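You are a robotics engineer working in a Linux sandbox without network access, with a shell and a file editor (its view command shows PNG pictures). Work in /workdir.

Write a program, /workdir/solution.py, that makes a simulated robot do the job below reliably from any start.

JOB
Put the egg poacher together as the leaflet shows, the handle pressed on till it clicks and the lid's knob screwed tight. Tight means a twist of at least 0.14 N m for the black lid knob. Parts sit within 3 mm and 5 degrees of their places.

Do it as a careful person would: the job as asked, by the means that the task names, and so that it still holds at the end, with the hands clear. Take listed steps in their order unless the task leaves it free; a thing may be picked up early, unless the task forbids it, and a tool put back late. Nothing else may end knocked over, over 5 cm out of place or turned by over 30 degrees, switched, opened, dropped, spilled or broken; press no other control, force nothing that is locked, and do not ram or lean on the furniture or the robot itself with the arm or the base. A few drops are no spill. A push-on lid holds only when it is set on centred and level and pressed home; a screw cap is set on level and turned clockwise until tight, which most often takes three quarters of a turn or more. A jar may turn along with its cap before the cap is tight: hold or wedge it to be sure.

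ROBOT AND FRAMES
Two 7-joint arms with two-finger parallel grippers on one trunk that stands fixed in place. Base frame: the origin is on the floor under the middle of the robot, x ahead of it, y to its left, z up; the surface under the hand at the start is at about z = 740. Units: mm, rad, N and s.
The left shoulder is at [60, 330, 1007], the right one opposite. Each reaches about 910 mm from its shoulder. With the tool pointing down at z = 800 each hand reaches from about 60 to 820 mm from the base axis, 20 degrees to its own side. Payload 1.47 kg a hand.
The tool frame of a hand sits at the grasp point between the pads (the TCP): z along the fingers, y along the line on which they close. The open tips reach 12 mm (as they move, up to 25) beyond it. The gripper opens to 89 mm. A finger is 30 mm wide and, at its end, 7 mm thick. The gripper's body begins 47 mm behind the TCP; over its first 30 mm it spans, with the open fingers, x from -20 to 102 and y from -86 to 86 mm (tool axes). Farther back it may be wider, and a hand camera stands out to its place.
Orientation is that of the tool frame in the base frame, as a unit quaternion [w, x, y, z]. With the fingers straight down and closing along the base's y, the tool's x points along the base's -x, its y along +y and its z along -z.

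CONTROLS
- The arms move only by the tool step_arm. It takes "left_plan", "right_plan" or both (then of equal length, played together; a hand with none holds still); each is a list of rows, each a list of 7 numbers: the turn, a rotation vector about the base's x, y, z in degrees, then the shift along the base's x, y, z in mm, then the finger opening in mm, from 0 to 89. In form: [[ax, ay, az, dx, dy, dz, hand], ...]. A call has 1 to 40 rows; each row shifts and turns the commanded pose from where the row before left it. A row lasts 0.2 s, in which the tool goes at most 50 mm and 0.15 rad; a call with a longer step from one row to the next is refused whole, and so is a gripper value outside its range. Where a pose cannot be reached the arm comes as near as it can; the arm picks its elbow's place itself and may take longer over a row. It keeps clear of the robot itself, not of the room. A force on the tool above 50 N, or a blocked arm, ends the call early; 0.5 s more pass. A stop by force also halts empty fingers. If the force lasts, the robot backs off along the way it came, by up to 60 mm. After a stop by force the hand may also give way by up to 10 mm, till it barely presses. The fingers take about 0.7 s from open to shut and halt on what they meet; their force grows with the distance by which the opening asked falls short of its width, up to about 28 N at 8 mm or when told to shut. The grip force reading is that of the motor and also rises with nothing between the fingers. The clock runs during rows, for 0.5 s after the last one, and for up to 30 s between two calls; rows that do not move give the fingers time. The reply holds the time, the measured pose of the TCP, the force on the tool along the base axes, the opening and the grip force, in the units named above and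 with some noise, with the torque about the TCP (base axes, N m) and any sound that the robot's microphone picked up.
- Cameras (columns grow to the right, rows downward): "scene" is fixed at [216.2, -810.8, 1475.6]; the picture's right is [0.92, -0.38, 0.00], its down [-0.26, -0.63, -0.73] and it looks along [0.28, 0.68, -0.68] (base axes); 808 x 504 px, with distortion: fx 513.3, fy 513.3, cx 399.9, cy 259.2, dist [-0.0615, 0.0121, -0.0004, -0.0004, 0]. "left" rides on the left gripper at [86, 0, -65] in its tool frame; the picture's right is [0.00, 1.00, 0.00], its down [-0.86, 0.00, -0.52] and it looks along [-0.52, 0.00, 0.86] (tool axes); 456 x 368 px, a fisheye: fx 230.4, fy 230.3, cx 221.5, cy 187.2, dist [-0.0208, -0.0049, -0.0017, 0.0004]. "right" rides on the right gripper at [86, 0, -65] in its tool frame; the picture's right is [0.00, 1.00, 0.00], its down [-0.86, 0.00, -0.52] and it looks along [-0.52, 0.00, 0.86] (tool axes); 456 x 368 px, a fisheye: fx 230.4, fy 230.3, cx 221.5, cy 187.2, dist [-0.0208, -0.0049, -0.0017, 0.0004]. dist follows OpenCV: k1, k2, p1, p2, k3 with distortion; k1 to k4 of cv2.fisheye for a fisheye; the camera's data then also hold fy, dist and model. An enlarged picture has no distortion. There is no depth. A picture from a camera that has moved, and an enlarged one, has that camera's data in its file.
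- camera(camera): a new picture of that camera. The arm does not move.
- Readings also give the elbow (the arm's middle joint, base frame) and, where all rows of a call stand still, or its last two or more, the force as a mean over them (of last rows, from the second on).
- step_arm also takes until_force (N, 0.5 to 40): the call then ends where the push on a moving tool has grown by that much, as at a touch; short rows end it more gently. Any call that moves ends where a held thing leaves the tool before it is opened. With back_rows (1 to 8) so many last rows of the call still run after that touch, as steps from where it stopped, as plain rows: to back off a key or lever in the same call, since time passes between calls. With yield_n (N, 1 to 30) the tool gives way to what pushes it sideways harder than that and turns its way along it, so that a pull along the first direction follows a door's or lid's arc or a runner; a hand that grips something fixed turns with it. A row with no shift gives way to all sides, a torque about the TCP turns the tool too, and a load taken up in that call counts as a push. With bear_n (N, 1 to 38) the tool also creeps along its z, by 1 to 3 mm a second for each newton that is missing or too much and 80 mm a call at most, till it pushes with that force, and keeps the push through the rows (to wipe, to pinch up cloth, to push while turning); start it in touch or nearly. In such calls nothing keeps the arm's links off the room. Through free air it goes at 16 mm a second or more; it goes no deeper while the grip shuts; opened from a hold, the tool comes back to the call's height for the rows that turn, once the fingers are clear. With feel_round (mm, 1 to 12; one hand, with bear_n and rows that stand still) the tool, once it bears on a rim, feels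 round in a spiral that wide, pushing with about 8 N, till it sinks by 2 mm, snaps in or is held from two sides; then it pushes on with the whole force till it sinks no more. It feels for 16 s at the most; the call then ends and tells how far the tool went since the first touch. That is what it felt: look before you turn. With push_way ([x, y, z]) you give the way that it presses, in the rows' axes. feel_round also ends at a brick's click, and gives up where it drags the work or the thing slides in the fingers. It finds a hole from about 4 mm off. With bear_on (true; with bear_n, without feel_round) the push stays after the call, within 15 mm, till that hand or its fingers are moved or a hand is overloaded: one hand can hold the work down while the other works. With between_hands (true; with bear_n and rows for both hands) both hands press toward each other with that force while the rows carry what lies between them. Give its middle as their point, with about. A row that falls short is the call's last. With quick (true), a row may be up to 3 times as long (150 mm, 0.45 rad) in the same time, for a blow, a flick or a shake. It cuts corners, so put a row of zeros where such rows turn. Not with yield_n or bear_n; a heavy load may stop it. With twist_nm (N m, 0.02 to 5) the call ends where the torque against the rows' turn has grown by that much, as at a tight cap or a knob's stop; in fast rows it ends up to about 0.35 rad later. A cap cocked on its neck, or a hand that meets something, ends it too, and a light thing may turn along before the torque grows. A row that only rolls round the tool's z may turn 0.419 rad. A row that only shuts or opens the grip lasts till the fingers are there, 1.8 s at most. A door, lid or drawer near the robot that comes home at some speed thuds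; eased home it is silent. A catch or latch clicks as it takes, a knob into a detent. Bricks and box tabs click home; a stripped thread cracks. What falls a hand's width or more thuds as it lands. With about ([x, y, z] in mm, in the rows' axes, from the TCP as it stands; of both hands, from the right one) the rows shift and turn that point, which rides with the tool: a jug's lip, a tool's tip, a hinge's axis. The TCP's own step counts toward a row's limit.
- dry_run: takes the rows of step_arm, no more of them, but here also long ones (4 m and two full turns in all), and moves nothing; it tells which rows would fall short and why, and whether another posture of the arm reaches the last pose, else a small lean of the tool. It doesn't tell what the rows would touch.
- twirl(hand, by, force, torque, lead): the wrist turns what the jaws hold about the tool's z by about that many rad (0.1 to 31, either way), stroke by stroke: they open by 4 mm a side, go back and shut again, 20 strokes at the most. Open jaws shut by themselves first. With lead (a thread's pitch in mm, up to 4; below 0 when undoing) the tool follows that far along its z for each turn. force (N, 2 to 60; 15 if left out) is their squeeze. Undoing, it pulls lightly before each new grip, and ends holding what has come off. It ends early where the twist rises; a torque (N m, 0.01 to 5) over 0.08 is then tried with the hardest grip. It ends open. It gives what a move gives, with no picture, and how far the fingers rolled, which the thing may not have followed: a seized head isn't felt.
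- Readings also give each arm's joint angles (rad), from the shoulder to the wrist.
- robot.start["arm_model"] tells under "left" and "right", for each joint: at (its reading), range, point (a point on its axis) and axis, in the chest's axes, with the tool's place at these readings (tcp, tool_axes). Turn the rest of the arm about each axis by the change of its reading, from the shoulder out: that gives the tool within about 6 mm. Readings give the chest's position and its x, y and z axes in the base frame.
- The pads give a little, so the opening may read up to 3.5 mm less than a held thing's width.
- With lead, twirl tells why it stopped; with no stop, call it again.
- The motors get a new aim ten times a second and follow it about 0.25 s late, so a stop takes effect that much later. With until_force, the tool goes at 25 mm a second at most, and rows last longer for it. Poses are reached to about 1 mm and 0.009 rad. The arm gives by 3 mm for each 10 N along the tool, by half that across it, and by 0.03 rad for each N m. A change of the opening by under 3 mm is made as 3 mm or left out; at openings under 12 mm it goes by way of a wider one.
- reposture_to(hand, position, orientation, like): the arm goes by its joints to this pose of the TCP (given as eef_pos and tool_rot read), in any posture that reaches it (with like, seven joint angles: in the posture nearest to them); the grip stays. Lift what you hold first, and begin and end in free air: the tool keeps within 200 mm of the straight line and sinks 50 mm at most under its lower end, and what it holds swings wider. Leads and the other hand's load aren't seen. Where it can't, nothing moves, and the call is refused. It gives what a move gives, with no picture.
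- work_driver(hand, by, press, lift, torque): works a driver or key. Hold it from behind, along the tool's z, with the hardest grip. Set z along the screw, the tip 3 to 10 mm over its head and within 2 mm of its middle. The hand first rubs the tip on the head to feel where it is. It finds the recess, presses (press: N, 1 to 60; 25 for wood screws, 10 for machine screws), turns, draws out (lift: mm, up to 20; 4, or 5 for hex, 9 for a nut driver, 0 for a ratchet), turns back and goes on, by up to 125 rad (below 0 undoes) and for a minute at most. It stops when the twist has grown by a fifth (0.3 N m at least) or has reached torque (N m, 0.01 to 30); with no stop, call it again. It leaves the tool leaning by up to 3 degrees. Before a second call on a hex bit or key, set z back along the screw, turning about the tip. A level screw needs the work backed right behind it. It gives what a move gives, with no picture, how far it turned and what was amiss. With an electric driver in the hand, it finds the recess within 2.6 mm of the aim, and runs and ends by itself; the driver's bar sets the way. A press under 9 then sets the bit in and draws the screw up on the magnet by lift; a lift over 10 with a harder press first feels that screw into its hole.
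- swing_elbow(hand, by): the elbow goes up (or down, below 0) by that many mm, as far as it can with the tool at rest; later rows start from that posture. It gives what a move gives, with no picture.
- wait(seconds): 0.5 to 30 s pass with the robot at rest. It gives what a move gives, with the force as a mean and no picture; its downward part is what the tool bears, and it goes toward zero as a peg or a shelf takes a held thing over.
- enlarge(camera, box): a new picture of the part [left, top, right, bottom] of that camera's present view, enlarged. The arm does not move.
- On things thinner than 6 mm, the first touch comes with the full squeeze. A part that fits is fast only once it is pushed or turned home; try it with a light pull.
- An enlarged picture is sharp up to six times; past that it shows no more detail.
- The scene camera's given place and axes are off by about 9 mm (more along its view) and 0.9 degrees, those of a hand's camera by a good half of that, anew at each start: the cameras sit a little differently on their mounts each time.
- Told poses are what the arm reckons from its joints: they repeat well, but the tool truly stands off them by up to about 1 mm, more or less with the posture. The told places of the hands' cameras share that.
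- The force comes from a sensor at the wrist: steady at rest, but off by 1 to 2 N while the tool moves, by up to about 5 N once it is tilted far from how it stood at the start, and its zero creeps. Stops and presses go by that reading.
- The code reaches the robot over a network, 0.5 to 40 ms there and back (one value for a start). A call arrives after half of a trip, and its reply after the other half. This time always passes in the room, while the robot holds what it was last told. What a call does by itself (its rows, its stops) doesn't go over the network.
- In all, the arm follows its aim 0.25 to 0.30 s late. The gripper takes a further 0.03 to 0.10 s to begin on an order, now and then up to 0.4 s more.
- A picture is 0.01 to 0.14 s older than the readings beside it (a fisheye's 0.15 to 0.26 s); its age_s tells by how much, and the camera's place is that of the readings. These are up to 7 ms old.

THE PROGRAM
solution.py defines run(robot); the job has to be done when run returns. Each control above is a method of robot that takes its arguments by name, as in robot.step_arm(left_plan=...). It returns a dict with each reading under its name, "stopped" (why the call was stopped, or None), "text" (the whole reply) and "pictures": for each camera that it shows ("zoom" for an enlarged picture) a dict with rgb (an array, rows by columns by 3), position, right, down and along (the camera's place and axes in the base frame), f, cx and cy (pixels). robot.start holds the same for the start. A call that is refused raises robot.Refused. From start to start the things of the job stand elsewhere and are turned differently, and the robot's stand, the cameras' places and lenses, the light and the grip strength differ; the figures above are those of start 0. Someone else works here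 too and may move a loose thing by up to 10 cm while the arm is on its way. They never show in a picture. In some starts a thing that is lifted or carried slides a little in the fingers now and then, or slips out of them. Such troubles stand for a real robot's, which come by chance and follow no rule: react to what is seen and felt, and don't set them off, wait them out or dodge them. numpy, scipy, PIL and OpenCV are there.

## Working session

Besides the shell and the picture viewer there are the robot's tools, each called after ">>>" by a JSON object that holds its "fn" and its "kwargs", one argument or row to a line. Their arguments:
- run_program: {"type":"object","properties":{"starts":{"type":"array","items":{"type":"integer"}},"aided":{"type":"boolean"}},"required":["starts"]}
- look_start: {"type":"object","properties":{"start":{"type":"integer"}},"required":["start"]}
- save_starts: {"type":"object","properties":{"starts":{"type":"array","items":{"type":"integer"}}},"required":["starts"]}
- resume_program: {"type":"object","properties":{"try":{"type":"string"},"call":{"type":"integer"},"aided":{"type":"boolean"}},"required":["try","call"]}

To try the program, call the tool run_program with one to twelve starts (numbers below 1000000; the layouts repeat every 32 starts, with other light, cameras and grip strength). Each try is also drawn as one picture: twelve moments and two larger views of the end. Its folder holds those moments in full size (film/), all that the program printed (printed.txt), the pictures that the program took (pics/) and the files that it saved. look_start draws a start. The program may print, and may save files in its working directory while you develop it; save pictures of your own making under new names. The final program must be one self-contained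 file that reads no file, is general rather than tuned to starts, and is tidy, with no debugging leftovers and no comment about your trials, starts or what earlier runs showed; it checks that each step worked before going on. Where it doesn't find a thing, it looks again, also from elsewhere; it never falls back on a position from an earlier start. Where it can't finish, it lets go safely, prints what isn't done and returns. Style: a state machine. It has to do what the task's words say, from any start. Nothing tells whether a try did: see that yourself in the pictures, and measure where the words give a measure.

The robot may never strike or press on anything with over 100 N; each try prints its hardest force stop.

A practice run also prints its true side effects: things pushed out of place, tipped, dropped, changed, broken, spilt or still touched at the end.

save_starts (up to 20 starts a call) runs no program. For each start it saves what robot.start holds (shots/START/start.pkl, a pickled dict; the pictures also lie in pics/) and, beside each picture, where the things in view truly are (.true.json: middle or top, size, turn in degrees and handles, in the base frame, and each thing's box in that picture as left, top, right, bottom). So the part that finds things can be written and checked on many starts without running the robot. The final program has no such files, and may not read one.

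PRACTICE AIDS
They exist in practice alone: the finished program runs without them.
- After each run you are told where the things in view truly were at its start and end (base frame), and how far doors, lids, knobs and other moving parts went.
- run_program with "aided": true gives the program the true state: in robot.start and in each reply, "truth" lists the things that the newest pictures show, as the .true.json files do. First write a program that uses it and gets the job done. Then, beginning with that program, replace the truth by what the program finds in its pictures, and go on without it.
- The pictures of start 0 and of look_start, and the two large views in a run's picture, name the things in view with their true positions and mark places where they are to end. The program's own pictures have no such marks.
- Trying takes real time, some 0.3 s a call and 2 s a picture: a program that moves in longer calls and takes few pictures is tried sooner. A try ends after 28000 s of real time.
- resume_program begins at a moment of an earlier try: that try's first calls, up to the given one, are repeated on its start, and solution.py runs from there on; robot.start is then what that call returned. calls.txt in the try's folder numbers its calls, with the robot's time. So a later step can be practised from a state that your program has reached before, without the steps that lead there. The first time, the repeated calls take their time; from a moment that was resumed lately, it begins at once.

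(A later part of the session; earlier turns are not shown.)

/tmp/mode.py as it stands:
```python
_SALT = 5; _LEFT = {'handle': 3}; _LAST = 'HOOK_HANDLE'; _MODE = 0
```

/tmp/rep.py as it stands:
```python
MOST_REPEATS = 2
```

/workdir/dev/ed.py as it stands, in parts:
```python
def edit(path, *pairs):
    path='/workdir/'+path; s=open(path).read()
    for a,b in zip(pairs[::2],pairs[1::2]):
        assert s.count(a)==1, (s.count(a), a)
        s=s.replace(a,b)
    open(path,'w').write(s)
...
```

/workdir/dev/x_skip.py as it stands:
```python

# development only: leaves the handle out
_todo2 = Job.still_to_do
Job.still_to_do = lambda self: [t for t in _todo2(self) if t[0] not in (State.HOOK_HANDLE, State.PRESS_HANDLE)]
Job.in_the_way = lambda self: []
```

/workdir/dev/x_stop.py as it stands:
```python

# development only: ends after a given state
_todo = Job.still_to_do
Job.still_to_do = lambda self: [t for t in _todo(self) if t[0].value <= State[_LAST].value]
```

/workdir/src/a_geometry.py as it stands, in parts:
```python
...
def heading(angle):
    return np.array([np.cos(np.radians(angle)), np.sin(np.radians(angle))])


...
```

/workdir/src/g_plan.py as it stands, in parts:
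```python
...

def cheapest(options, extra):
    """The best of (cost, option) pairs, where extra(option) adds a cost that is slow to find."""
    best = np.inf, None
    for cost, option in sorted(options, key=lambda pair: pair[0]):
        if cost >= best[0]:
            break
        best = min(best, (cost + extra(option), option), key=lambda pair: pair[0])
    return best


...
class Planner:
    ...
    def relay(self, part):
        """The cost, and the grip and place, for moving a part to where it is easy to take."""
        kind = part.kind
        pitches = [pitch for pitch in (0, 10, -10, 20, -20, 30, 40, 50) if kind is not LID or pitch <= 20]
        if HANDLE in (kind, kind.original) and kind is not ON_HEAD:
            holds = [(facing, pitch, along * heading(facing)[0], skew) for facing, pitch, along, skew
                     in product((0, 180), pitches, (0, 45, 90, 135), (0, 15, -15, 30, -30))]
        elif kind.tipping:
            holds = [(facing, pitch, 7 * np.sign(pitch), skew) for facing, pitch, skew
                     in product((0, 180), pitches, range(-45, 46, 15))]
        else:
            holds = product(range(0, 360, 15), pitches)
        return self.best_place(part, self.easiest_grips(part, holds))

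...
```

```bash
cd /workdir; grep -h -A4 "handle relay" runs/0[23]*/notes.txt | grep -v "^--" | awk '/handle relay/{printf "\n%s | ", $0} /measure_load/{printf "%s | ", $0} /left the tool/{printf "LEFT | "} /!!/{printf "%s", $0}' | sed 's/fit#[0-9]* measure_load handle//' | cut -c1-230 | sort -k7,7 -k8,8 | uniq | head -90
```

```text
[540] handle relay inf None | [540] !! STAND_UP: the handle has tumbled out of reach
[103] handle relay 2.7 right f0 p-20 a135.0 s0 -> [464. -29.] yaw 120 | [112]    q 0.71 n 108 moved [-0.1  0.2  0.7] [ 0.6  0.2 -0.5] err [-3.9 -1.3 -1.9] yaw -0.2 tilt 7/1 | [114] !! HOOK_HANDLE: TEST handle 1
[114] handle relay 0.4 right f180 p0 a-0.0 s0 -> [430.  69.] yaw -90 | [125]    q 1.00 n 20 moved [-0.6  0.  -0. ] [ 0.  -0.4 -0. ] err [ 0.8  0.7 -3.8] yaw -179.7 tilt 90/0 | 
[116] handle relay 0.4 right f180 p0 a-0.0 s0 -> [430.  39.] yaw -90 | [127]    q 0.94 n 47 moved [1.3 0.2 0.1] [ 0.   0.6 -0. ] err [ 0.  -1.8 -0.1] yaw -180.0 tilt 179/0 | 
[233] handle relay 0.6 right f180 p0 a-135.0 s0 -> [434.  59.] yaw -120 | [242]    q 1.00 n 38 moved [-0.3  0.3  0.8] [-0.   0.3 -0. ] err [0.4 0.3 0.4] yaw -0.2 | [245]   fit#19 measure_load handle q 1.00 n 38 moved [-0.2  0.4  0
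[471] handle relay 0.5 left f180 p0 a-135.0 s0 -> [490.  -4.] yaw 150 | [482]    q 0.95 n 40 moved [-0.5 -0.4 -0.3] [-0. -0. -0.] err [-0.3  1.9 -0.2] yaw 0.8 tilt 1/0 | [485]   fit#41 measure_load handle q 0.97 n 39 moved [ 2.3 -
[98] handle relay 1.9 right f180 p0 a-90.0 s0 -> [430.  69.] yaw -90 | [107]    q 1.00 n 133 moved [ 0.3 -0.7 -0.2] [ 0.   0.3 -0.1] err [ 0.1  0.  -0.4] yaw -0.6 | [109] !! HOOK_HANDLE: TEST handle 1
[186] handle relay 6.3 left f0 p0 a0.0 s0 -> [430.  99.] yaw -90 | [199]    q 1.00 n 83 moved [-2.4 -0.3  0.5] [-0.  -0.3 -0.1] err [-6.8 -0.6 -0.7] yaw -0.4 tilt 178/0 | [202]   fit#14 measure_load handle q 1.00 n 82 moved [ 1.  
[293] handle relay 2.8 left f0 p0 a0.0 s0 -> [370.  34.] yaw -30 | [304]    q 0.67 n 36 moved [-0.4 -0.1  0.1] [-0.  -0.2  0. ] err [-0.6 -1.1  0.6] yaw -0.2 tilt 29/30 | [307]   fit#23 measure_load handle q 0.94 n 36 moved [ 0.5 
[115] handle relay 0.8 right f0 p0 a135.0 s0 -> [370. -34.] yaw 30 | [124]    q 0.85 n 61 moved [-0.3 -0.1 -0.2] [ 0.1  0.8 -0.4] err [-1.8 -0.4 -1.4] yaw 0.4 tilt 9/9 | [127]   fit#7 measure_load handle q 1.00 n 45 moved [-0.5  0
[144] handle relay 0.2 right f0 p0 a135.0 s0 -> [400. -69.] yaw 90 | [152]    q 0.96 n 71 moved [ 0.4 -0.9  0.9] [0.  0.4 0. ] err [-0.2  0.2  1. ] yaw 0.5 | [154] !! HOOK_HANDLE: TEST DROP handle 1 row 3/32 at [ 480. -407.  830.]
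[218] handle relay 0.8 right f0 p0 a135.0 s0 -> [370. -34.] yaw 30 | [227]    q 0.90 n 60 moved [ 0.1 -1.3  0.5] [-0.   0.3 -0. ] err [-0.7 -2.   0.5] yaw 0.6 tilt 0/3 | [229]   fit#17 measure_load handle q 1.00 n 35 moved [-0.8  
[286] handle relay 0.2 right f0 p0 a135.0 s0 -> [434.  31.] yaw 120 | [294]    q 1.00 n 82 moved [-0.1 -0.9 -0.2] [ 0. -0. -0.] err [-0.8 -0.2 -0.7] yaw -0.6 | [297]   fit#26 measure_load handle q 1.00 n 97 moved [ 0.8 -0.3 -0.1] 
[389] handle relay 4.9 right f0 p0 a135.0 s0 -> [400. -99.] yaw 90 | [397]    q 0.80 n 96 moved [-0.1 -0.7  0.7] [0.  0.3 0.2] err [-0.5 -0.2  0.1] yaw -0.7 | [400]   fit#32 measure_load handle q 1.00 n 99 moved [0.9 0.2 0.2] [0. 
[495] handle relay 0.2 right f0 p0 a135.0 s0 -> [400. -99.] yaw 90 | [503]    q 1.00 n 72 moved [-0.3 -0.1  5.1] [-1.9  1.6 -0.2] err [ 0.4 -0.5  0.2] yaw -0.1 tilt 3/2 | [506]   fit#43 measure_load handle q 1.00 n 59 moved [-0.7 
[112] handle relay 4.3 right f0 p0 a45.0 s0 -> [366. -59.] yaw 60 | [122]    q 0.90 n 109 moved [-0.3 -0.7  0.3] [ 0.   0.1 -0.1] err [-0.5 -0.9 -0. ] yaw -0.4 tilt 180/0 | [125]   fit#9 measure_load handle q 1.00 n 105 moved [ 0.
[145] handle relay 1.7 right f0 p0 a45.0 s0 -> [370.  56.] yaw 30 | [153]    q 1.00 n 96 moved [ 0.4  0.6 -0.1] [-0.   0.2 -0.1] err [-0.1  1.1 -0.2] yaw 0.2 | [155] !! HOOK_HANDLE: TEST handle 0
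[145] handle relay 1.7 right f0 p0 a45.0 s0 -> [371.  56.] yaw 30 | [153]    q 0.85 n 97 moved [-0.3  0.8  0.4] [-0.   0.5 -0. ] err [ 0.4  1.4 -0.3] yaw -0.4 | [155] !! HOOK_HANDLE: TEST handle 0
[233] handle relay 7.6 right f0 p0 a90.0 s-30 -> [336. -59.] yaw 60 | [241]    q 0.90 n 122 moved [ 2.7 -0.7 -0.4] [ 0.  -0.   0.1] err [-0.  -0.4  0. ] yaw -0.4 tilt 1/1 | [244]   fit#19 measure_load handle q 1.00 n 147 moved [-0
[252] handle relay 0.1 right f0 p0 a90.0 s0 -> [341.  56.] yaw 30 | [260]    q 1.00 n 116 moved [ 0.3 -0.7 -0.6] [ 0.  -0.1 -0. ] err [-0.4  0.8 -0.5] yaw -0.4 | [263]   fit#23 measure_load handle q 0.88 n 115 moved [1.  0.5 0.1] 
[289] handle relay 0.2 right f0 p0 a90.0 s0 -> [331.  90.] yaw 0 | [297]    q 1.00 n 117 moved [ 0.6 -0.5 -0.1] [0.  0.1 0. ] err [-0.3  0.5 -0.6] yaw -0.0 | [300]   fit#26 measure_load handle q 0.88 n 120 moved [ 0.3  0.2 -0.3] [
[366] handle relay 0.3 left f0 p0 a90.0 s0 -> [361.   0.] yaw 0 | [378]    q 1.00 n 121 moved [-0.5  0.6 -1.2] [-0.1 -0.1 -1. ] err [ 0.6  1.8 -1. ] yaw -0.3 | [381]   fit#30 measure_load handle q 0.83 n 124 moved [ 0.4  1.7 -2.7]
[430] handle relay 0.3 left f0 p0 a90.0 s0 -> [361.   0.] yaw 0 | [441]    q 1.00 n 121 moved [-0.6  0.7 -1.3] [-0.1 -0.1 -1. ] err [ 0.6  2.1 -1.3] yaw 0.2 | LEFT | LEFT | [442] !! HOOK_HANDLE: stopped in row 8 (left hand): the h
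[444] handle relay 0.2 right f0 p0 a90.0 s0 -> [370. -34.] yaw 30 | [452]    q 1.00 n 143 moved [ 0.  -1.1  0. ] [ 0.   0.3 -0.5] err [-0.7 -1.3 -0.3] yaw -0.0 | [455]   fit#35 measure_load handle q 1.00 n 115 moved [-0.6  0.3  4.
[97] handle relay 0.3 right f0 p0 a90.0 s0 -> [361.   0.] yaw 0 | [106]    q 0.99 n 120 moved [ 0.4 -0.4 -0.4] [ 0.  -0.  -0.1] err [ 0.2 -1.6  0. ] yaw -0.0 | [109]   fit#6 measure_load handle q 0.88 n 118 moved [-0.3  0.2  0.4] 
[58] handle relay 2.5 right f180 p10 a-135.0 s0 -> [430.  69.] yaw -90 | [66]    q 1.00 n 99 moved [-0.7 -0.5  0.8] [-0.1  0.3  0.2] err [1.3 1.7 0.1] yaw -0.1 | [69]   fit#3 measure_load handle q 1.00 n 99 moved [ 0.7 -0.  -0.6] 
[59] handle relay 2.4 right f180 p10 a-135.0 s0 -> [430.  69.] yaw -90 | [67]    q 1.00 n 105 moved [-1.3 -1.2 -0.4] [-0.1 -0.2  0.3] err [ 0.9  0.6 -0.4] yaw -0.3 | [70]   fit#3 measure_load handle q 1.00 n 106 moved [ 0.4  0.1 -
[60] handle relay 2.3 right f180 p10 a-135.0 s0 -> [430.  69.] yaw -90 | [68]    q 1.00 n 86 moved [-1.4  0.3 -0.6] [ 0.  -0.2 -0.1] err [ 1.1  0.9 -0. ] yaw 0.5 | [70] !! HOOK_HANDLE: TEST handle 2
[60] handle relay 2.4 right f180 p10 a-135.0 s0 -> [430.  69.] yaw -90 | [68]    q 1.00 n 85 moved [-0.5 -0.2 -0.2] [ 0.  -0.  -0.1] err [-0.   0.7 -0.5] yaw 0.5 | [70] !! HOOK_HANDLE: TEST handle 2
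[60] handle relay 2.5 right f180 p10 a-135.0 s0 -> [430.  69.] yaw -90 | [68]    q 1.00 n 92 moved [-0.6  1.2  0.4] [ 0.   0.1 -0.1] err [0.8 0.2 0.3] yaw -0.5 | [71]   fit#3 measure_load handle q 1.00 n 92 moved [ 0.3 -0.  -0.1] 
[59] handle relay 2.3 right f180 p10 a135 s0 -> [430.  69.] yaw -90 | [67]    q 1.00 n 100 moved [-0.6  0.1  0. ] [ 0.   0.2 -0.1] err [ 0.1  1.4 -0.6] yaw -0.3 | [70]   fit#3 measure_load handle q 1.00 n 100 moved [0.5 0.6 0.2] [
[60] handle relay 2.3 right f180 p10 a135 s0 -> [430.  69.] yaw -90 | LEFT | LEFT | [67] !! HOOK_HANDLE: stopped in row 7 (right hand): the held thing left the tool; the commanded pose is now the measured one
[60] handle relay 2.4 right f180 p10 a135 s0 -> [430.  69.] yaw -90 | [66] !! HOOK_HANDLE: the fingers did not get hold of the handle
[97] handle relay 1.9 right f180 p10 a135 s0 -> [430.  69.] yaw -90 | [105]    q 1.00 n 84 moved [-0.6 -0.1 -0.4] [ 0.  -0.1 -0. ] err [0.4 0.  0.1] yaw -0.1 | [108]   fit#5 measure_load handle q 1.00 n 85 moved [-0.2  0.2  0.5] [
[108] handle relay 4.3 right f0 p10 a90.0 s0 -> [341.  -4.] yaw 30 | [116]    q 0.98 n 121 moved [0.4 0.5 0.1] [0.1 0.2 0.1] err [ 1.  -0.2  0.5] yaw -0.5 tilt 180/0 | [119]   fit#9 measure_load handle q 0.97 n 122 moved [-0.3 -0.
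[403] handle relay 2.0 left f0 p10 a90.0 s0 -> [434.  90.] yaw -120 | [414]    q 1.00 n 120 moved [-1.3 -0.7 -1.3] [ 0.  -0.3  0.1] err [1.4 2.6 0.3] yaw 0.2 tilt 29/29 | [416]   fit#35 measure_load handle q 0.98 n 120 moved [0.7 
[397] handle relay 11.3 right f180 p30 a-45.0 s15 -> [370.  35.] yaw -30 | LEFT | LEFT | [407] !! STAND_UP: stopped in row 3 (right hand): the held thing left the tool; the commanded pose is now the measured one
[133] handle relay 4.5 right f180 p30 a135 s0 -> [460.  99.] yaw -90 | [142]    q 1.00 n 147 moved [-0.5 -1.4 -1. ] [-0.2 -0.4  0.3] err [ 0.   0.3 -0.4] yaw 0.5 | [145]   fit#7 measure_load handle q 1.00 n 168 moved [  2.4   0.4 
[95] handle relay 4.8 right f180 p30 a135 s0 -> [460.  99.] yaw -90 | LEFT | LEFT | [102] !! HOOK_HANDLE: stopped in row 5 (right hand): the held thing left the tool; the commanded pose is now the measured one
[397] handle relay 14.5 right f0 p30 a90.0 s30 -> [331.  90.] yaw 0 | [406]    q 0.70 n 81 moved [  5.6  -0.3 -15.6] [  0.9 -10.5   1.1] err [-2.1  0.9  8.8] yaw 1.8 tilt 23/11 | LEFT | LEFT | [407] !! HOOK_HANDLE: stopped in row 
[438] handle relay 8.0 right f0 p30 a90.0 s15 -> [370.  34.] yaw -30 | [448]    q 0.91 n 80 moved [  4.3  -0.4 -13.9] [-0.4 -9.9 -0.5] err [-3.5  1.1  8.4] yaw 0.8 tilt 160/10 | LEFT | LEFT | [449] !! HOOK_HANDLE: stopped in row 3
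[440] handle relay 9.9 right f0 p30 a90.0 s15 -> [331.  90.] yaw 0 | [450]    q 0.58 n 78 moved [  5.    0.1 -15.3] [  0.6 -10.3   0.8] err [-5.   2.1  7.4] yaw 1.9 tilt 20/10 | LEFT | LEFT | [451] !! HOOK_HANDLE: stopped in row 3
[193] handle relay 4.4 right f180 p40 a-135.0 s0 -> [400.   9.] yaw -90 | [206]    q 0.99 n 150 moved [-0.6 -0.1 -0.1] [-0.3 -0.   0.2] err [-0.1  0.9 -5.7] yaw 179.5 tilt 91/0 | 
[492] handle relay 13.2 right f180 p40 a-45.0 s30 -> [370.  35.] yaw -30 | [504]    q 1.00 n 75 moved [-6.8 -0.2 -0.6] [ 0.3  5.9 -0.3] err [-2.6  1.2 -9.5] yaw 179.6 tilt 90/6 | 
```

```bash
cd /workdir; ls runs | tail -12; ls runs/036_start11; sed -n 1,70p runs/036_start11/notes.txt | cut -c1-200
```

```text
035_start14
035_start15
035_start2
035_start5
035_start7
035_start9
036_start10
036_start11
036_start13
036_start4
036_start8
036_start9
calls.txt
film
film.png
fits.pkl
log.pkl
notes.txt
pics
printed.txt
solution.py
[0] == SURVEY
[28] tilted []
[28] map [[238, -578], [1090, 720]] leaflet (array([862.,  42.]), 4) [('pan', 625, 60), ('lid', 582, 322), ('rack', 500, -168), ('handle', 823, -469), ('cup', 752, 398), ('cup', 718, 542), ('cup', 495
[28] == CALIBRATE
[40] calibrated on rack 0.92 [ 1.85 -0.28  2.63] [-0.32 -0.17  0.06]
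[55] calibrated on lid 0.85 [ 0.69  1.37 -1.71] [ 0.5  -0.15  0.3 ]
[55] tilted []
[55] map [[240, -578], [1088, 720]] leaflet (array([862.,  42.]), 2) [('pan', 625, 58), ('lid', 585, 322), ('rack', 500, -170), ('handle', 821, -471), ('cup', 755, 395), ('cup', 722, 542), ('cup', 765
[55] == HOOK_HANDLE
[59]   fit#0 inspect handle q 0.88 n 257 moved [-1.3 -2.6  0. ] [0.  0.  1.5] err [-0.4  1.4  0. ] yaw -0.5
[59] handle direct 5.1 right f0 p8 a0 s0 -> [715. -36.] yaw -46
[62]   fit#1 measure_pan pan q 0.97 n 214 moved [0.2 1.4 0. ] [ 0.   0.  -0.2] err [0.3 0.4 0. ] yaw -0.2
[66]   fit#2 confirm handle q 0.99 n 197 moved [0.5 0.3 0. ] [ 0.   0.  -0.1] err [0.1 1.2 0. ] yaw -0.5
[71]   fit#3 measure_load handle q 1.00 n 83 moved [ 1.1  0.6 -0. ] [-0.   0.2 -0.1] err [0.5 1.1 0. ] yaw 0.4
[73] !! HOOK_HANDLE: TEST handle 2
[73] == RECOVER
[75] == SURVEY
[100] tilted []
[100] map [[240, -578], [1085, 720]] leaflet (array([862.,  38.]), 2) [('pan', 625, 58), ('lid', 585, 322), ('rack', 500, -170), ('handle', 767, -259), ('cup', 498, 560), ('cup', 755, 392), ('cup', 72
[100] == HOOK_HANDLE
[102]   fit#4 inspect handle q 0.87 n 258 moved [-1.7 -1.9  0. ] [0.  0.  1.8] err [-1.1  1.7  0. ] yaw -0.2
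[102] handle direct 5.0 right f0 p8 a0 s0 -> [715. -36.] yaw -46
[104]   fit#5 measure_pan pan q 0.97 n 214 moved [-0.1  1.4  0. ] [ 0.   0.  -0.2] err [0.1 0.7 0. ] yaw -0.2
[107]   fit#6 confirm handle q 0.99 n 197 moved [0.6 0.6 0. ] [ 0.  0. -0.] err [-0.3  1.5  0. ] yaw -0.2
[112]   fit#7 measure_load handle q 1.00 n 82 moved [-0.3  0.4  0.1] [-0.  -0.1 -0.1] err [ 0.1  1.4 -0.7] yaw -0.2
[114] !! HOOK_HANDLE: TEST handle 1
[114] == RECOVER
[116] == SURVEY
[143] tilted []
[143] map [[240, -578], [1090, 722]] leaflet (array([862.,  42.]), 2) [('pan', 625, 58), ('lid', 585, 322), ('rack', 500, -170), ('handle', 745, -199), ('cup', 765, 218), ('cup', 755, 395), ('cup', 72
[143] == HOOK_HANDLE
[145]   fit#8 inspect handle q 0.74 n 256 moved [ 0.6 -2.   0. ] [0.  0.  1.2] err [-0.2  1.7  0. ] yaw 0.2
[145] handle direct inf None
[145] handle relay 1.7 right f0 p0 a45.0 s0 -> [370.  56.] yaw 30
[148]   fit#9 confirm handle q 0.96 n 229 moved [-0.   0.7  0. ] [0. 0. 0.] err [0.4 2.1 0. ] yaw 0.2
[153]   fit#10 measure_load handle q 1.00 n 96 moved [ 0.4  0.6 -0.1] [-0.   0.2 -0.1] err [-0.1  1.1 -0.2] yaw 0.2
[154]    heard thud
[155] !! HOOK_HANDLE: TEST handle 0
[155] == RECOVER
[157] == SURVEY
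[184] tilted [('clip-on pan handle', [610.0, -128.0, 754.0], 90)]
[184] map [[240, -578], [1088, 720]] leaflet (array([862.,  42.]), 2) [('pan', 625, 58), ('lid', 585, 322), ('rack', 500, -170), ('handle', 659, -173), ('cup', 755, 395), ('cup', 765, 218), ('cup', 72
[184] == HOOK_HANDLE
[186] !! HOOK_HANDLE: the handle lies on its back
[186] == RECOVER
[187] == STAND_UP
[198]   fit#11 inspect_doubtful handle q 0.95 n 997 moved [ 0.8  2.  -3. ] [-0.3 -0.6 -1. ] err [-0.8  1.9 -0.3] yaw -0.1 tilt 90/90
[198] rests as handle 4 [ 659. -174.  740.] 0 [-0.14, 0.69]
[198] handle righting right f0 p38 a7 s-15 -> [418.   7.] yaw -30
[201]   fit#12 confirm handle q 0.98 n 217 moved [ 0.7 -0.2  0. ] [0. 0. 0.] err [-0.6  2.  -5. ] yaw 179.9 tilt 90/0
[209]   fit#13 measure_load handle q 0.90 n 145 moved [ 0.6  0.7 -1.2] [0.1 0.8 0.1] err [-7.2  4.8 -0.5] yaw 173.6 tilt 90/89
[211] put at -1.8
[214] == STAND_UP
[227]   fit#14 inspect_doubtful handle q 0.83 n 853 moved [0.5 1.  0.8] [ 3.8 -0.  -0.4] err [-1.9 -0.2  0. ] yaw -120.1 tilt 90/90
[227] rests as handle 1 [424. -16. 739.] 0 [0.75, -0.02]
[227] handle righting left f180 p-38 a-7 s0 -> [357.  15.] yaw 60
[232]   fit#15 confirm handle q 0.85 n 231 moved [ 2.3 -0.7  0. ] [0. 0. 0.] err [ 22.8  49.2 -77. ] yaw 3.8 tilt 90/0
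[237]    stop stopped in row 12 (left hand): the held thing left the tool; the commanded pose is now the measured one
[237]    heard thud
[237] !! STAND_UP: stopped in row 12 (left hand): the held thing left the tool; the commanded pose is now the measured one
[237] == RECOVER
[240] == SURVEY
[262] tilted [('clip-on pan handle', [433.0, -2.0, 826.0], 90), ('clip-on pan handle', [441.0, 67.0, 749.0], 180)]
[262] map [[240, -578], [1085, 720]] leaflet (array([862.,  38.]), 2) [('pan', 625, 58), ('lid', 585, 322), ('rack', 500, -170), ('handle', 445, -1), ('cup', 498, 560), ('cup', 755, 392), ('cup', 720,
[262] == HOOK_HANDLE
[266] !! HOOK_HANDLE: the handle lies on its back
[266] == RECOVER
[268] == STAND_UP
[279]   fit#16 inspect_doubtful handle q 0.91 n 923 moved [-0.   4.3  1.1] [28.3 -0.  -0. ] err [-0.7  0.3 -0.1] yaw -0.0 tilt 180/2
[279] rests as handle 2 [438. 136. 740.] 2 [0.88, 0.25]
```

```bash
cd /workdir/dev; cat > tmp_e.py <<'EOF'
from ed import *
edit('src/g_plan.py', '''            holds = [(facing, pitch, along * heading(facing)[0], skew) for facing, pitch, along, skew
                     in product((0, 180), pitches, (0, 45, 90, 135), (0, 15, -15, 30, -30))]
''', '''            holds = [(facing, pitch, along * heading(facing)[0], skew)
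                     for facing, pitch, skew in product((0, 180), pitches, (0, 15, -15, 30, -30))
                     for along in (HANDLE_SPOTS if pitch <= 20 else HANDLE_BULGES)]
''', '''def cheapest(options, extra):''', '''HANDLE_SPOTS = (0, 45, 90, 135)
HANDLE_BULGES = (0, 110)        # a steeply leaning finger finds no hold where the handle tapers


def cheapest(options, extra):''')
EOF
python3 tmp_e.py; cd ..; echo "_SALT = 6; _LEFT = {'cup': 5}; _LAST = 'SEAT_CUP'; _FAR = 30" > /tmp/mode.py; dev/build.sh /tmp/mode.py dev/x_hdrop.py dev/x_skip.py dev/x_stop.py /tmp/rep.py
```

```text
2240 solution.py
```

>>> {"fn": "run_program", "kwargs": {
  "starts": [0,2,5,7,9,12,14],
  "aided": true
}}

```text
start 0: the program ran to its end; ended at 435 s after 211 calls; force stops 0; side effects: none; picture: runs/037_start0/film.png
truly, at the start (base frame, mm): steel poaching pan middle [614.0, -53.0, 772.0], turned -51.0 degrees; cup rack middle [564.0, -221.0, 756.0], turned -50.0 degrees; black poaching cup middle [714.0, 110.0, 761.0], turned -56.0 degrees; black poaching cup middle [718.0, 261.0, 761.0], turned 68.0 degrees; black poaching cup middle [643.0, 393.0, 761.0], turned 9.0 degrees; black poaching cup middle [462.0, 410.0, 761.0], turned -142.0 degrees; glass poacher lid middle [510.0, 212.0, 766.0], turned -93.0 degrees; black lid knob middle [640.0, -413.0, 754.0], turned 78.0 degrees; clip-on pan handle middle [517.0, -510.0, 749.0], turned 148.0 degrees
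truly, at the end (base frame, mm): steel poaching pan middle [614.0, -53.0, 772.0], turned -51.0 degrees; cup rack middle [600.0, -35.0, 797.0], turned -50.0 degrees; black poaching cup middle [714.0, 110.0, 761.0], turned -56.0 degrees; black poaching cup middle [718.0, 261.0, 761.0], turned 68.0 degrees; black poaching cup middle [643.0, 393.0, 761.0], turned 9.0 degrees; black poaching cup middle [546.0, -26.0, 792.0], turned 173.0 degrees; glass poacher lid middle [510.0, 212.0, 766.0], turned -93.0 degrees; black lid knob middle [640.0, -413.0, 754.0], turned 78.0 degrees; clip-on pan handle middle [517.0, -510.0, 749.0], turned 148.0 degrees
[97] SEAT_CUP: TEST cup 4
[154] CHECK_SEAT: the cup is not where it was expected
[181] CHECK_SEAT: the cup is not where it was expected
[208] CHECK_SEAT: the cup is not where it was expected
[211] Not done: 4 of the cups are not in
[211] end; cpu 91

start 2: the program ran to its end; ended at 1352 s after 693 calls; force stops 0; side effects: none; picture: runs/037_start2/film.png
truly, at the start (base frame, mm): steel poaching pan middle [596.0, -97.0, 772.0], turned -48.0 degrees; cup rack middle [511.0, -346.0, 756.0], turned -81.0 degrees; black poaching cup middle [739.0, 131.0, 761.0], turned -132.0 degrees; black poaching cup middle [712.0, 277.0, 761.0], turned 46.0 degrees; black poaching cup middle [573.0, 448.0, 761.0], turned -60.0 degrees; black poaching cup middle [473.0, 329.0, 761.0], turned 79.0 degrees; glass poacher lid middle [565.0, 155.0, 766.0], turned -90.0 degrees; black lid knob middle [726.0, -357.0, 754.0], turned 40.0 degrees; clip-on pan handle middle [753.0, -486.0, 749.0], turned 53.0 degrees
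truly, at the end (base frame, mm): steel poaching pan middle [597.0, -98.0, 772.0], turned -48.0 degrees; cup rack middle [583.0, -81.0, 797.0], turned -48.0 degrees; black poaching cup middle [635.0, -84.0, 781.0], turned -5.0 degrees; black poaching cup middle [578.0, -134.0, 781.0], turned -93.0 degrees; black poaching cup middle [528.0, -77.0, 781.0], turned 175.0 degrees; black poaching cup middle [584.0, -28.0, 781.0], turned 86.0 degrees; glass poacher lid middle [565.0, 155.0, 766.0], turned -90.0 degrees; black lid knob middle [726.0, -357.0, 754.0], turned 40.0 degrees; clip-on pan handle middle [753.0, -486.0, 749.0], turned 53.0 degrees
[95] SEAT_CUP: TEST cup 4
[123] SEAT_CUP: the cup is not where it was expected
[190] SEAT_CUP: TEST cup 3
[251] CHECK_SEAT: the cup is not where it was expected
[275] CHECK_SEAT: the cup is not where it was expected
[318] SEAT_CUP: TEST cup 2
[363] STAND_UP: the cup is not where it was expected
[391] SEAT_CUP: the cup is not where it was expected
[457] SEAT_CUP: TEST cup 1
[535] SEAT_CUP: TEST cup 0
[693] The egg poacher is put together.
[693] end; cpu 220

start 5: the program ran to its end; ended at 163 s after 103 calls; force stops 0; side effects: none; picture: runs/037_start5/film.png
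truly, at the start (base frame, mm): steel poaching pan middle [605.0, -49.0, 772.0], turned -50.0 degrees; cup rack middle [578.0, -283.0, 756.0], turned -90.0 degrees; black poaching cup middle [733.0, 182.0, 761.0], turned 159.0 degrees; black poaching cup middle [735.0, 308.0, 761.0], turned 96.0 degrees; black poaching cup middle [762.0, 453.0, 761.0], turned 56.0 degrees; black poaching cup middle [324.0, 277.0, 761.0], turned -22.0 degrees; glass poacher lid middle [559.0, 224.0, 766.0], turned -86.0 degrees; black lid knob middle [733.0, -322.0, 754.0], turned -176.0 degrees; clip-on pan handle middle [491.0, -538.0, 749.0], turned -53.0 degrees
truly, at the end (base frame, mm): steel poaching pan middle [508.0, -48.0, 772.0], turned -48.0 degrees; cup rack middle [346.0, 43.0, 793.0], turned -32.0 degrees; black poaching cup middle [733.0, 182.0, 761.0], turned 159.0 degrees; black poaching cup middle [735.0, 308.0, 761.0], turned 96.0 degrees; black poaching cup middle [762.0, 453.0, 761.0], turned 56.0 degrees; black poaching cup middle [324.0, 277.0, 761.0], turned -22.0 degrees; glass poacher lid middle [559.0, 224.0, 766.0], turned -86.0 degrees; black lid knob middle [733.0, -322.0, 754.0], turned -176.0 degrees; clip-on pan handle middle [491.0, -538.0, 749.0], turned -53.0 degrees
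[77] SEAT_RACK: the pan is not where it was expected
[82] RECOVER: something is under the rack
[87] RECOVER: something is under the rack
[92] RECOVER: something is under the rack
[103] Not done: the rack is not in; 4 of the cups are not in
[103] end; cpu 15

start 7: the program ran to its end; ended at 927 s after 473 calls; force stops 0; side effects: none; picture: runs/037_start7/film.png
truly, at the start (base frame, mm): steel poaching pan middle [596.0, -97.0, 772.0], turned -48.0 degrees; cup rack middle [475.0, -300.0, 756.0], turned -55.0 degrees; black poaching cup middle [711.0, 5.0, 761.0], turned -13.0 degrees; black poaching cup middle [797.0, 220.0, 761.0], turned 27.0 degrees; black poaching cup middle [695.0, 395.0, 761.0], turned -81.0 degrees; black poaching cup middle [487.0, 411.0, 761.0], turned -58.0 degrees; glass poacher lid middle [539.0, 181.0, 766.0], turned -103.0 degrees; black lid knob middle [769.0, -382.0, 754.0], turned 40.0 degrees; clip-on pan handle middle [678.0, -477.0, 749.0], turned -72.0 degrees
truly, at the end (base frame, mm): steel poaching pan middle [596.0, -97.0, 772.0], turned -48.0 degrees; cup rack middle [580.0, -79.0, 797.0], turned -48.0 degrees; black poaching cup middle [711.0, 5.0, 761.0], turned -13.0 degrees; black poaching cup middle [797.0, 220.0, 761.0], turned 27.0 degrees; black poaching cup middle [695.0, 395.0, 761.0], turned -81.0 degrees; black poaching cup middle [483.0, -6.0, 775.0], turned 49.0 degrees; glass poacher lid middle [539.0, 181.0, 766.0], turned -103.0 degrees; black lid knob middle [769.0, -382.0, 754.0], turned 40.0 degrees; clip-on pan handle middle [678.0, -477.0, 749.0], turned -72.0 degrees
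[100] SEAT_CUP: TEST cup 4
[205] SEAT_CUP: TEST cup 3
[310] SEAT_CUP: TEST cup 2
[359] STAND_UP: the cup is not where it was expected
[408] STAND_UP: the cup has tumbled out of reach
[459] STAND_UP: the cup is not where it was expected
[471] STAND_UP: the cup is not where it was expected
[473] Not done: 4 of the cups are not in
[473] end; cpu 187

start 9: the program ran to its end; ended at 864 s after 444 calls; force stops 0; side effects: none; picture: runs/037_start9/film.png
truly, at the start (base frame, mm): steel poaching pan middle [661.0, -107.0, 772.0], turned -51.0 degrees; cup rack middle [562.0, -305.0, 756.0], turned -87.0 degrees; black poaching cup middle [765.0, 84.0, 761.0], turned -55.0 degrees; black poaching cup middle [854.0, 218.0, 761.0], turned 95.0 degrees; black poaching cup middle [737.0, 413.0, 761.0], turned -49.0 degrees; black poaching cup middle [539.0, 389.0, 761.0], turned 41.0 degrees; glass poacher lid middle [598.0, 181.0, 766.0], turned -81.0 degrees; black lid knob middle [739.0, -441.0, 754.0], turned 81.0 degrees; clip-on pan handle middle [561.0, -514.0, 749.0], turned -13.0 degrees
truly, at the end (base frame, mm): steel poaching pan middle [661.0, -107.0, 772.0], turned -51.0 degrees; cup rack middle [646.0, -89.0, 797.0], turned -51.0 degrees; black poaching cup middle [765.0, 84.0, 761.0], turned -55.0 degrees; black poaching cup middle [854.0, 218.0, 761.0], turned 95.0 degrees; black poaching cup middle [737.0, 413.0, 761.0], turned -49.0 degrees; black poaching cup middle [590.0, -83.0, 795.0], turned 158.0 degrees; glass poacher lid middle [598.0, 181.0, 766.0], turned -81.0 degrees; black lid knob middle [739.0, -441.0, 754.0], turned 81.0 degrees; clip-on pan handle middle [561.0, -514.0, 749.0], turned -13.0 degrees
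[97] SEAT_CUP: TEST cup 4
[137] SEAT_CUP: TEST cup 3
[242] SEAT_CUP: TEST cup 2
[290] STAND_UP: the cup is not where it was expected
[333] SEAT_CUP: TEST cup 1
[392] CHECK_SEAT: the cup is not where it was expected
[418] CHECK_SEAT: the cup is not where it was expected
[442] CHECK_SEAT: the cup is not where it was expected
[444] Not done: 4 of the cups are not in
[444] end; cpu 161

start 12: the program ran to its end; ended at 819 s after 424 calls; force stops 0; side effects: none; picture: runs/037_start12/film.png
truly, at the start (base frame, mm): steel poaching pan middle [600.0, 29.0, 772.0], turned 180.0 degrees; cup rack middle [453.0, -224.0, 756.0], turned 63.0 degrees; black poaching cup middle [801.0, 267.0, 761.0], turned 60.0 degrees; black poaching cup middle [877.0, 414.0, 761.0], turned 116.0 degrees; black poaching cup middle [720.0, 444.0, 761.0], turned 10.0 degrees; black poaching cup middle [551.0, 454.0, 761.0], turned 125.0 degrees; glass poacher lid middle [597.0, 258.0, 766.0], turned -93.0 degrees; black lid knob middle [750.0, -264.0, 754.0], turned -1.0 degrees; clip-on pan handle middle [676.0, -443.0, 749.0], turned 26.0 degrees
truly, at the end (base frame, mm): steel poaching pan middle [600.0, 29.0, 772.0], turned 180.0 degrees; cup rack middle [624.0, 29.0, 797.0], turned 90.0 degrees; black poaching cup middle [586.0, 68.0, 797.0], turned 62.0 degrees; black poaching cup middle [877.0, 414.0, 761.0], turned 116.0 degrees; black poaching cup middle [586.0, 68.0, 781.0], turned 134.0 degrees; black poaching cup middle [663.0, 67.0, 781.0], turned 44.0 degrees; glass poacher lid middle [597.0, 258.0, 766.0], turned -93.0 degrees; black lid knob middle [750.0, -264.0, 754.0], turned -1.0 degrees; clip-on pan handle middle [676.0, -443.0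, 749.0], turned 26.0 degrees
[99] SEAT_CUP: TEST cup 4
[163] SEAT_CUP: TEST cup 3
[286] SEAT_CUP: TEST cup 2
[331] STAND_UP: the cup is not where it was expected
[377] STAND_UP: the cup is not where it was expected
[421] STAND_UP: the cup is not where it was expected
[424] Not done: 2 of the cups are not in
[424] end; cpu 146

start 14: the program ran to its end; ended at 899 s after 469 calls; force stops 0; side effects: none; picture: runs/037_start14/film.png
truly, at the start (base frame, mm): steel poaching pan middle [596.0, 53.0, 772.0], turned -48.0 degrees; cup rack middle [573.0, -141.0, 756.0], turned -43.0 degrees; black poaching cup middle [682.0, 145.0, 761.0], turned -12.0 degrees; black poaching cup middle [739.0, 434.0, 761.0], turned 28.0 degrees; black poaching cup middle [643.0, 556.0, 761.0], turned 55.0 degrees; black poaching cup middle [527.0, 563.0, 761.0], turned 153.0 degrees; glass poacher lid middle [535.0, 310.0, 766.0], turned -92.0 degrees; black lid knob middle [763.0, -164.0, 754.0], turned -73.0 degrees; clip-on pan handle middle [700.0, -409.0, 749.0], turned -70.0 degrees
truly, at the end (base frame, mm): steel poaching pan middle [596.0, 53.0, 772.0], turned -48.0 degrees; cup rack middle [581.0, 70.0, 797.0], turned -48.0 degrees; black poaching cup middle [682.0, 145.0, 761.0], turned -12.0 degrees; black poaching cup middle [739.0, 434.0, 761.0], turned 28.0 degrees; black poaching cup middle [643.0, 556.0, 761.0], turned 55.0 degrees; black poaching cup middle [524.0, 71.0, 792.0], turned 173.0 degrees; glass poacher lid middle [535.0, 310.0, 766.0], turned -92.0 degrees; black lid knob middle [763.0, -164.0, 754.0], turned -73.0 degrees; clip-on pan handle middle [700.0, -409.0, 749.0], turned -70.0 degrees
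[68] SEAT_RACK: stopped in row 5 (right hand): the held thing left the tool; the commanded pose is now the measured one
[134] SEAT_CUP: TEST cup 4
[175] SEAT_CUP: TEST cup 3
[279] SEAT_CUP: TEST cup 2
[324] SEAT_CUP: TEST cup 1
[365] SEAT_CUP: TEST cup 0
[425] CHECK_SEAT: the cup is not where it was expected
[446] CHECK_SEAT: the cup is not where it was expected
[467] CHECK_SEAT: the cup is not where it was expected
[469] Not done: 4 of the cups are not in
[469] end; cpu 144
```

```bash
cd /workdir; cat dev/load.py; cat runs/037_start5/notes.txt | cut -c1-220
```

```text
import glob,types,sys
def load(upto='z'):
    src=''.join(open(f).read() for f in sorted(glob.glob('/workdir/src/*.py')) if f.split('/')[-1][0]<=upto)
    open('/tmp/core_mod.py','w').write(src); sys.path.insert(0,'/tmp')
    import importlib, core_mod; return importlib.reload(core_mod)
import pickle,cv2,numpy as np
def readlog(run):
    log=pickle.load(open(f'/workdir/runs/{run}/log.pkl','rb'))
    for _,_,r in log:
        for p in (r.get('pictures') or {}).values(): p['rgb']=cv2.imdecode(p['rgb'],1)
    return log
def views(C,log,cams=None):
    """list of (call, hand, View, truth)"""
    from scipy.spatial.transform import Rotation
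    cams=cams or {h:C.Camera() for h in('left','right')}; out=[]; rd=None
    for i,(name,k,r) in enumerate(log):
        if 'left_eef_pos' in r: rd=r
        for key,p in (r.get('pictures') or {}).items():
            h=k.get('camera',key)
            if h=='scene': continue
            q=rd[h+'_tool_rot']; T=C.pose_of(rd[h+'_eef_pos']); T[:3,:3]=Rotation.from_quat([*q[1:],q[0]]).as_matrix()
            v=C.View(p,cams[h],T,rd[h+'_opening']); v.rgb=p['rgb']; v.call=i; v.hand=h; v.truth=r.get('truth'); out.append(v)
    return out
def tile(ims,cols,path='/tmp/m.png',scale=1):
    ims=[cv2.resize(i,None,fx=scale,fy=scale,interpolation=cv2.INTER_AREA) if scale!=1 else i for i in ims]
    h=max(i.shape[0] for i in ims); w=max(i.shape[1] for i in ims); M=np.zeros((h*-(-len(ims)//cols),w*cols,3),np.uint8)
    for k,i in enumerate(ims): M[k//cols*h:k//cols*h+i.shape[0],k%cols*w:k%cols*w+i.shape[1]]=i
    cv2.imwrite(path,M)
def mapimg(M,z=10): return (np.dstack([M.layer(z),M.layer(z,1),M.layer(z)])[::-1,::-1]*255).astype(np.uint8)
def draw(C,v,items=(),reach=.8,label=''):
    im=(255*(v.rgb[...,::-1]/255)**.75).astype(np.uint8).copy()
    cs=cv2.findContours(v.clear,cv2.RETR_LIST,cv2.CHAIN_APPROX_NONE)[0]; cv2.drawContours(im,cs,-1,(255,128,0),1)
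    for solids,pose in items:
        e=C.Edges(v,solids,pose,reach); off,found=e.peaks(); ok=found&(abs(off)<.35+.8/e.scale)
        for p,o in zip(e.pixels,ok): cv2.circle(im,(int(round(p[0]*8)),int(round(p[1]*8))),8,(0,255,255) if o else (0,0,255),-1,cv2.LINE_AA,3)
    im=im[::-1,::-1].copy(); cv2.putText(im,f'{v.call} {v.hand} {label}',(3,14),0,.5,(255,255,0),1); return im
[0] == SURVEY
[28] tilted []
[28] map [[185, -688], [1052, 630]] leaflet (array([810.,   2.]), 0) [('pan', 592, -30), ('lid', 562, 228), ('rack', 580, -285), ('handle', 535, -597), ('cup', 770, 458), ('cup', 742, 310), ('cup', 740, 185), ('cup', 325
[28] == CALIBRATE
[40] calibrated on rack 0.85 [2.45 1.31 8.11] [ 0.32 -0.54 -0.11]
[55] calibrated on lid 0.83 [0.58 0.26 9.57] [-0.26  0.2   0.19]
[55] tilted []
[55] map [[190, -680], [1040, 620]] leaflet (array([805.,  -2.]), 2) [('pan', 590, -30), ('lid', 560, 225), ('rack', 578, -282), ('handle', 535, -592), ('cup', 735, 310), ('cup', 732, 185), ('cup', 762, 455), ('cup', 325
[55] == SEAT_RACK
[59]   fit#0 inspect rack q 0.94 n 688 moved [ 0.5 -0.7  0. ] [0.  0.  0.5] err [ 0.  -0.2  0. ] yaw 0.5
[59] rack direct 0.0 right f0 p0 a0 s0 -> [590. -30.] yaw 40
[61]   fit#1 measure_pan pan q 0.95 n 214 moved [ 0.2 -1.5  0. ] [0.  0.  0.3] err [-0.9 -0.   0. ] yaw 0.3
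[64]   fit#2 confirm rack q 0.90 n 609 moved [-0.6 -0.2  0. ] [0. 0. 0.] err [-0.5 -0.4  0. ] yaw 0.5
[69]   fit#3 measure_load rack q 0.92 n 406 moved [ 0.4 -0.8  0. ] [0.1 0.  0. ] err [ 0.5 -0.8  0.6] yaw 0.5
[71]   fit#4 measure_load rack q 0.90 n 401 moved [-0.5  0.1 -0. ] [ 0.3  0.2 -0.1] err [ 0.3 -0.2  0.1] yaw 0.4
[74] put at 23.2
[76]   fit#5 measure_load rack q 0.88 n 404 moved [ 0.1 -0.4  0.2] [0.2 0.4 0.1] err [0.5 0.1 1. ] yaw 0.4
[77]   fit#6 confirm_pan pan q 0.00 n 64 moved [-0.  0.  0.] [0. 0. 0.] err [96.1 -1.   0. ] yaw -1.7
[77] !! SEAT_RACK: the pan is not where it was expected
[77] == RECOVER
[80]   fit#7 measure_load rack q 0.70 n 404 moved [-0.5  0.1 -0.5] [-0.4  0.1 -0.3] err [ 0.  -0.7  0.1] yaw -0.0 tilt 1/1
[82] put at 63.1
[82] !! RECOVER: something is under the rack
[82] == RECOVER
[85]   fit#8 measure_load rack q 0.67 n 400 moved [-0.2  0.2  0.2] [-0.3 -0.1 -0.7] err [ 0.3 -0.4  0.3] yaw 0.3 tilt 1/0
[87] put at 63.5
[87] !! RECOVER: something is under the rack
[87] == RECOVER
[90]   fit#9 measure_load rack q 0.66 n 405 moved [0.4 0.2 0.1] [-0.2 -0.  -0.1] err [-0.1 -0.2 -0.3] yaw -0.2 tilt 1/0
[92] put at 63.7
[92] !! RECOVER: something is under the rack
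[95]   fit#10 measure_load rack q 0.70 n 396 moved [-0.5 -0.3  0.3] [-0.1 -0.2 -0.6] err [-0.  -1.1  0.1] yaw -0.3 tilt 1/1
[97] put at 64.0
[103] !! Not done: the rack is not in; 4 of the cups are not in
[103] !! end; cpu 15
```

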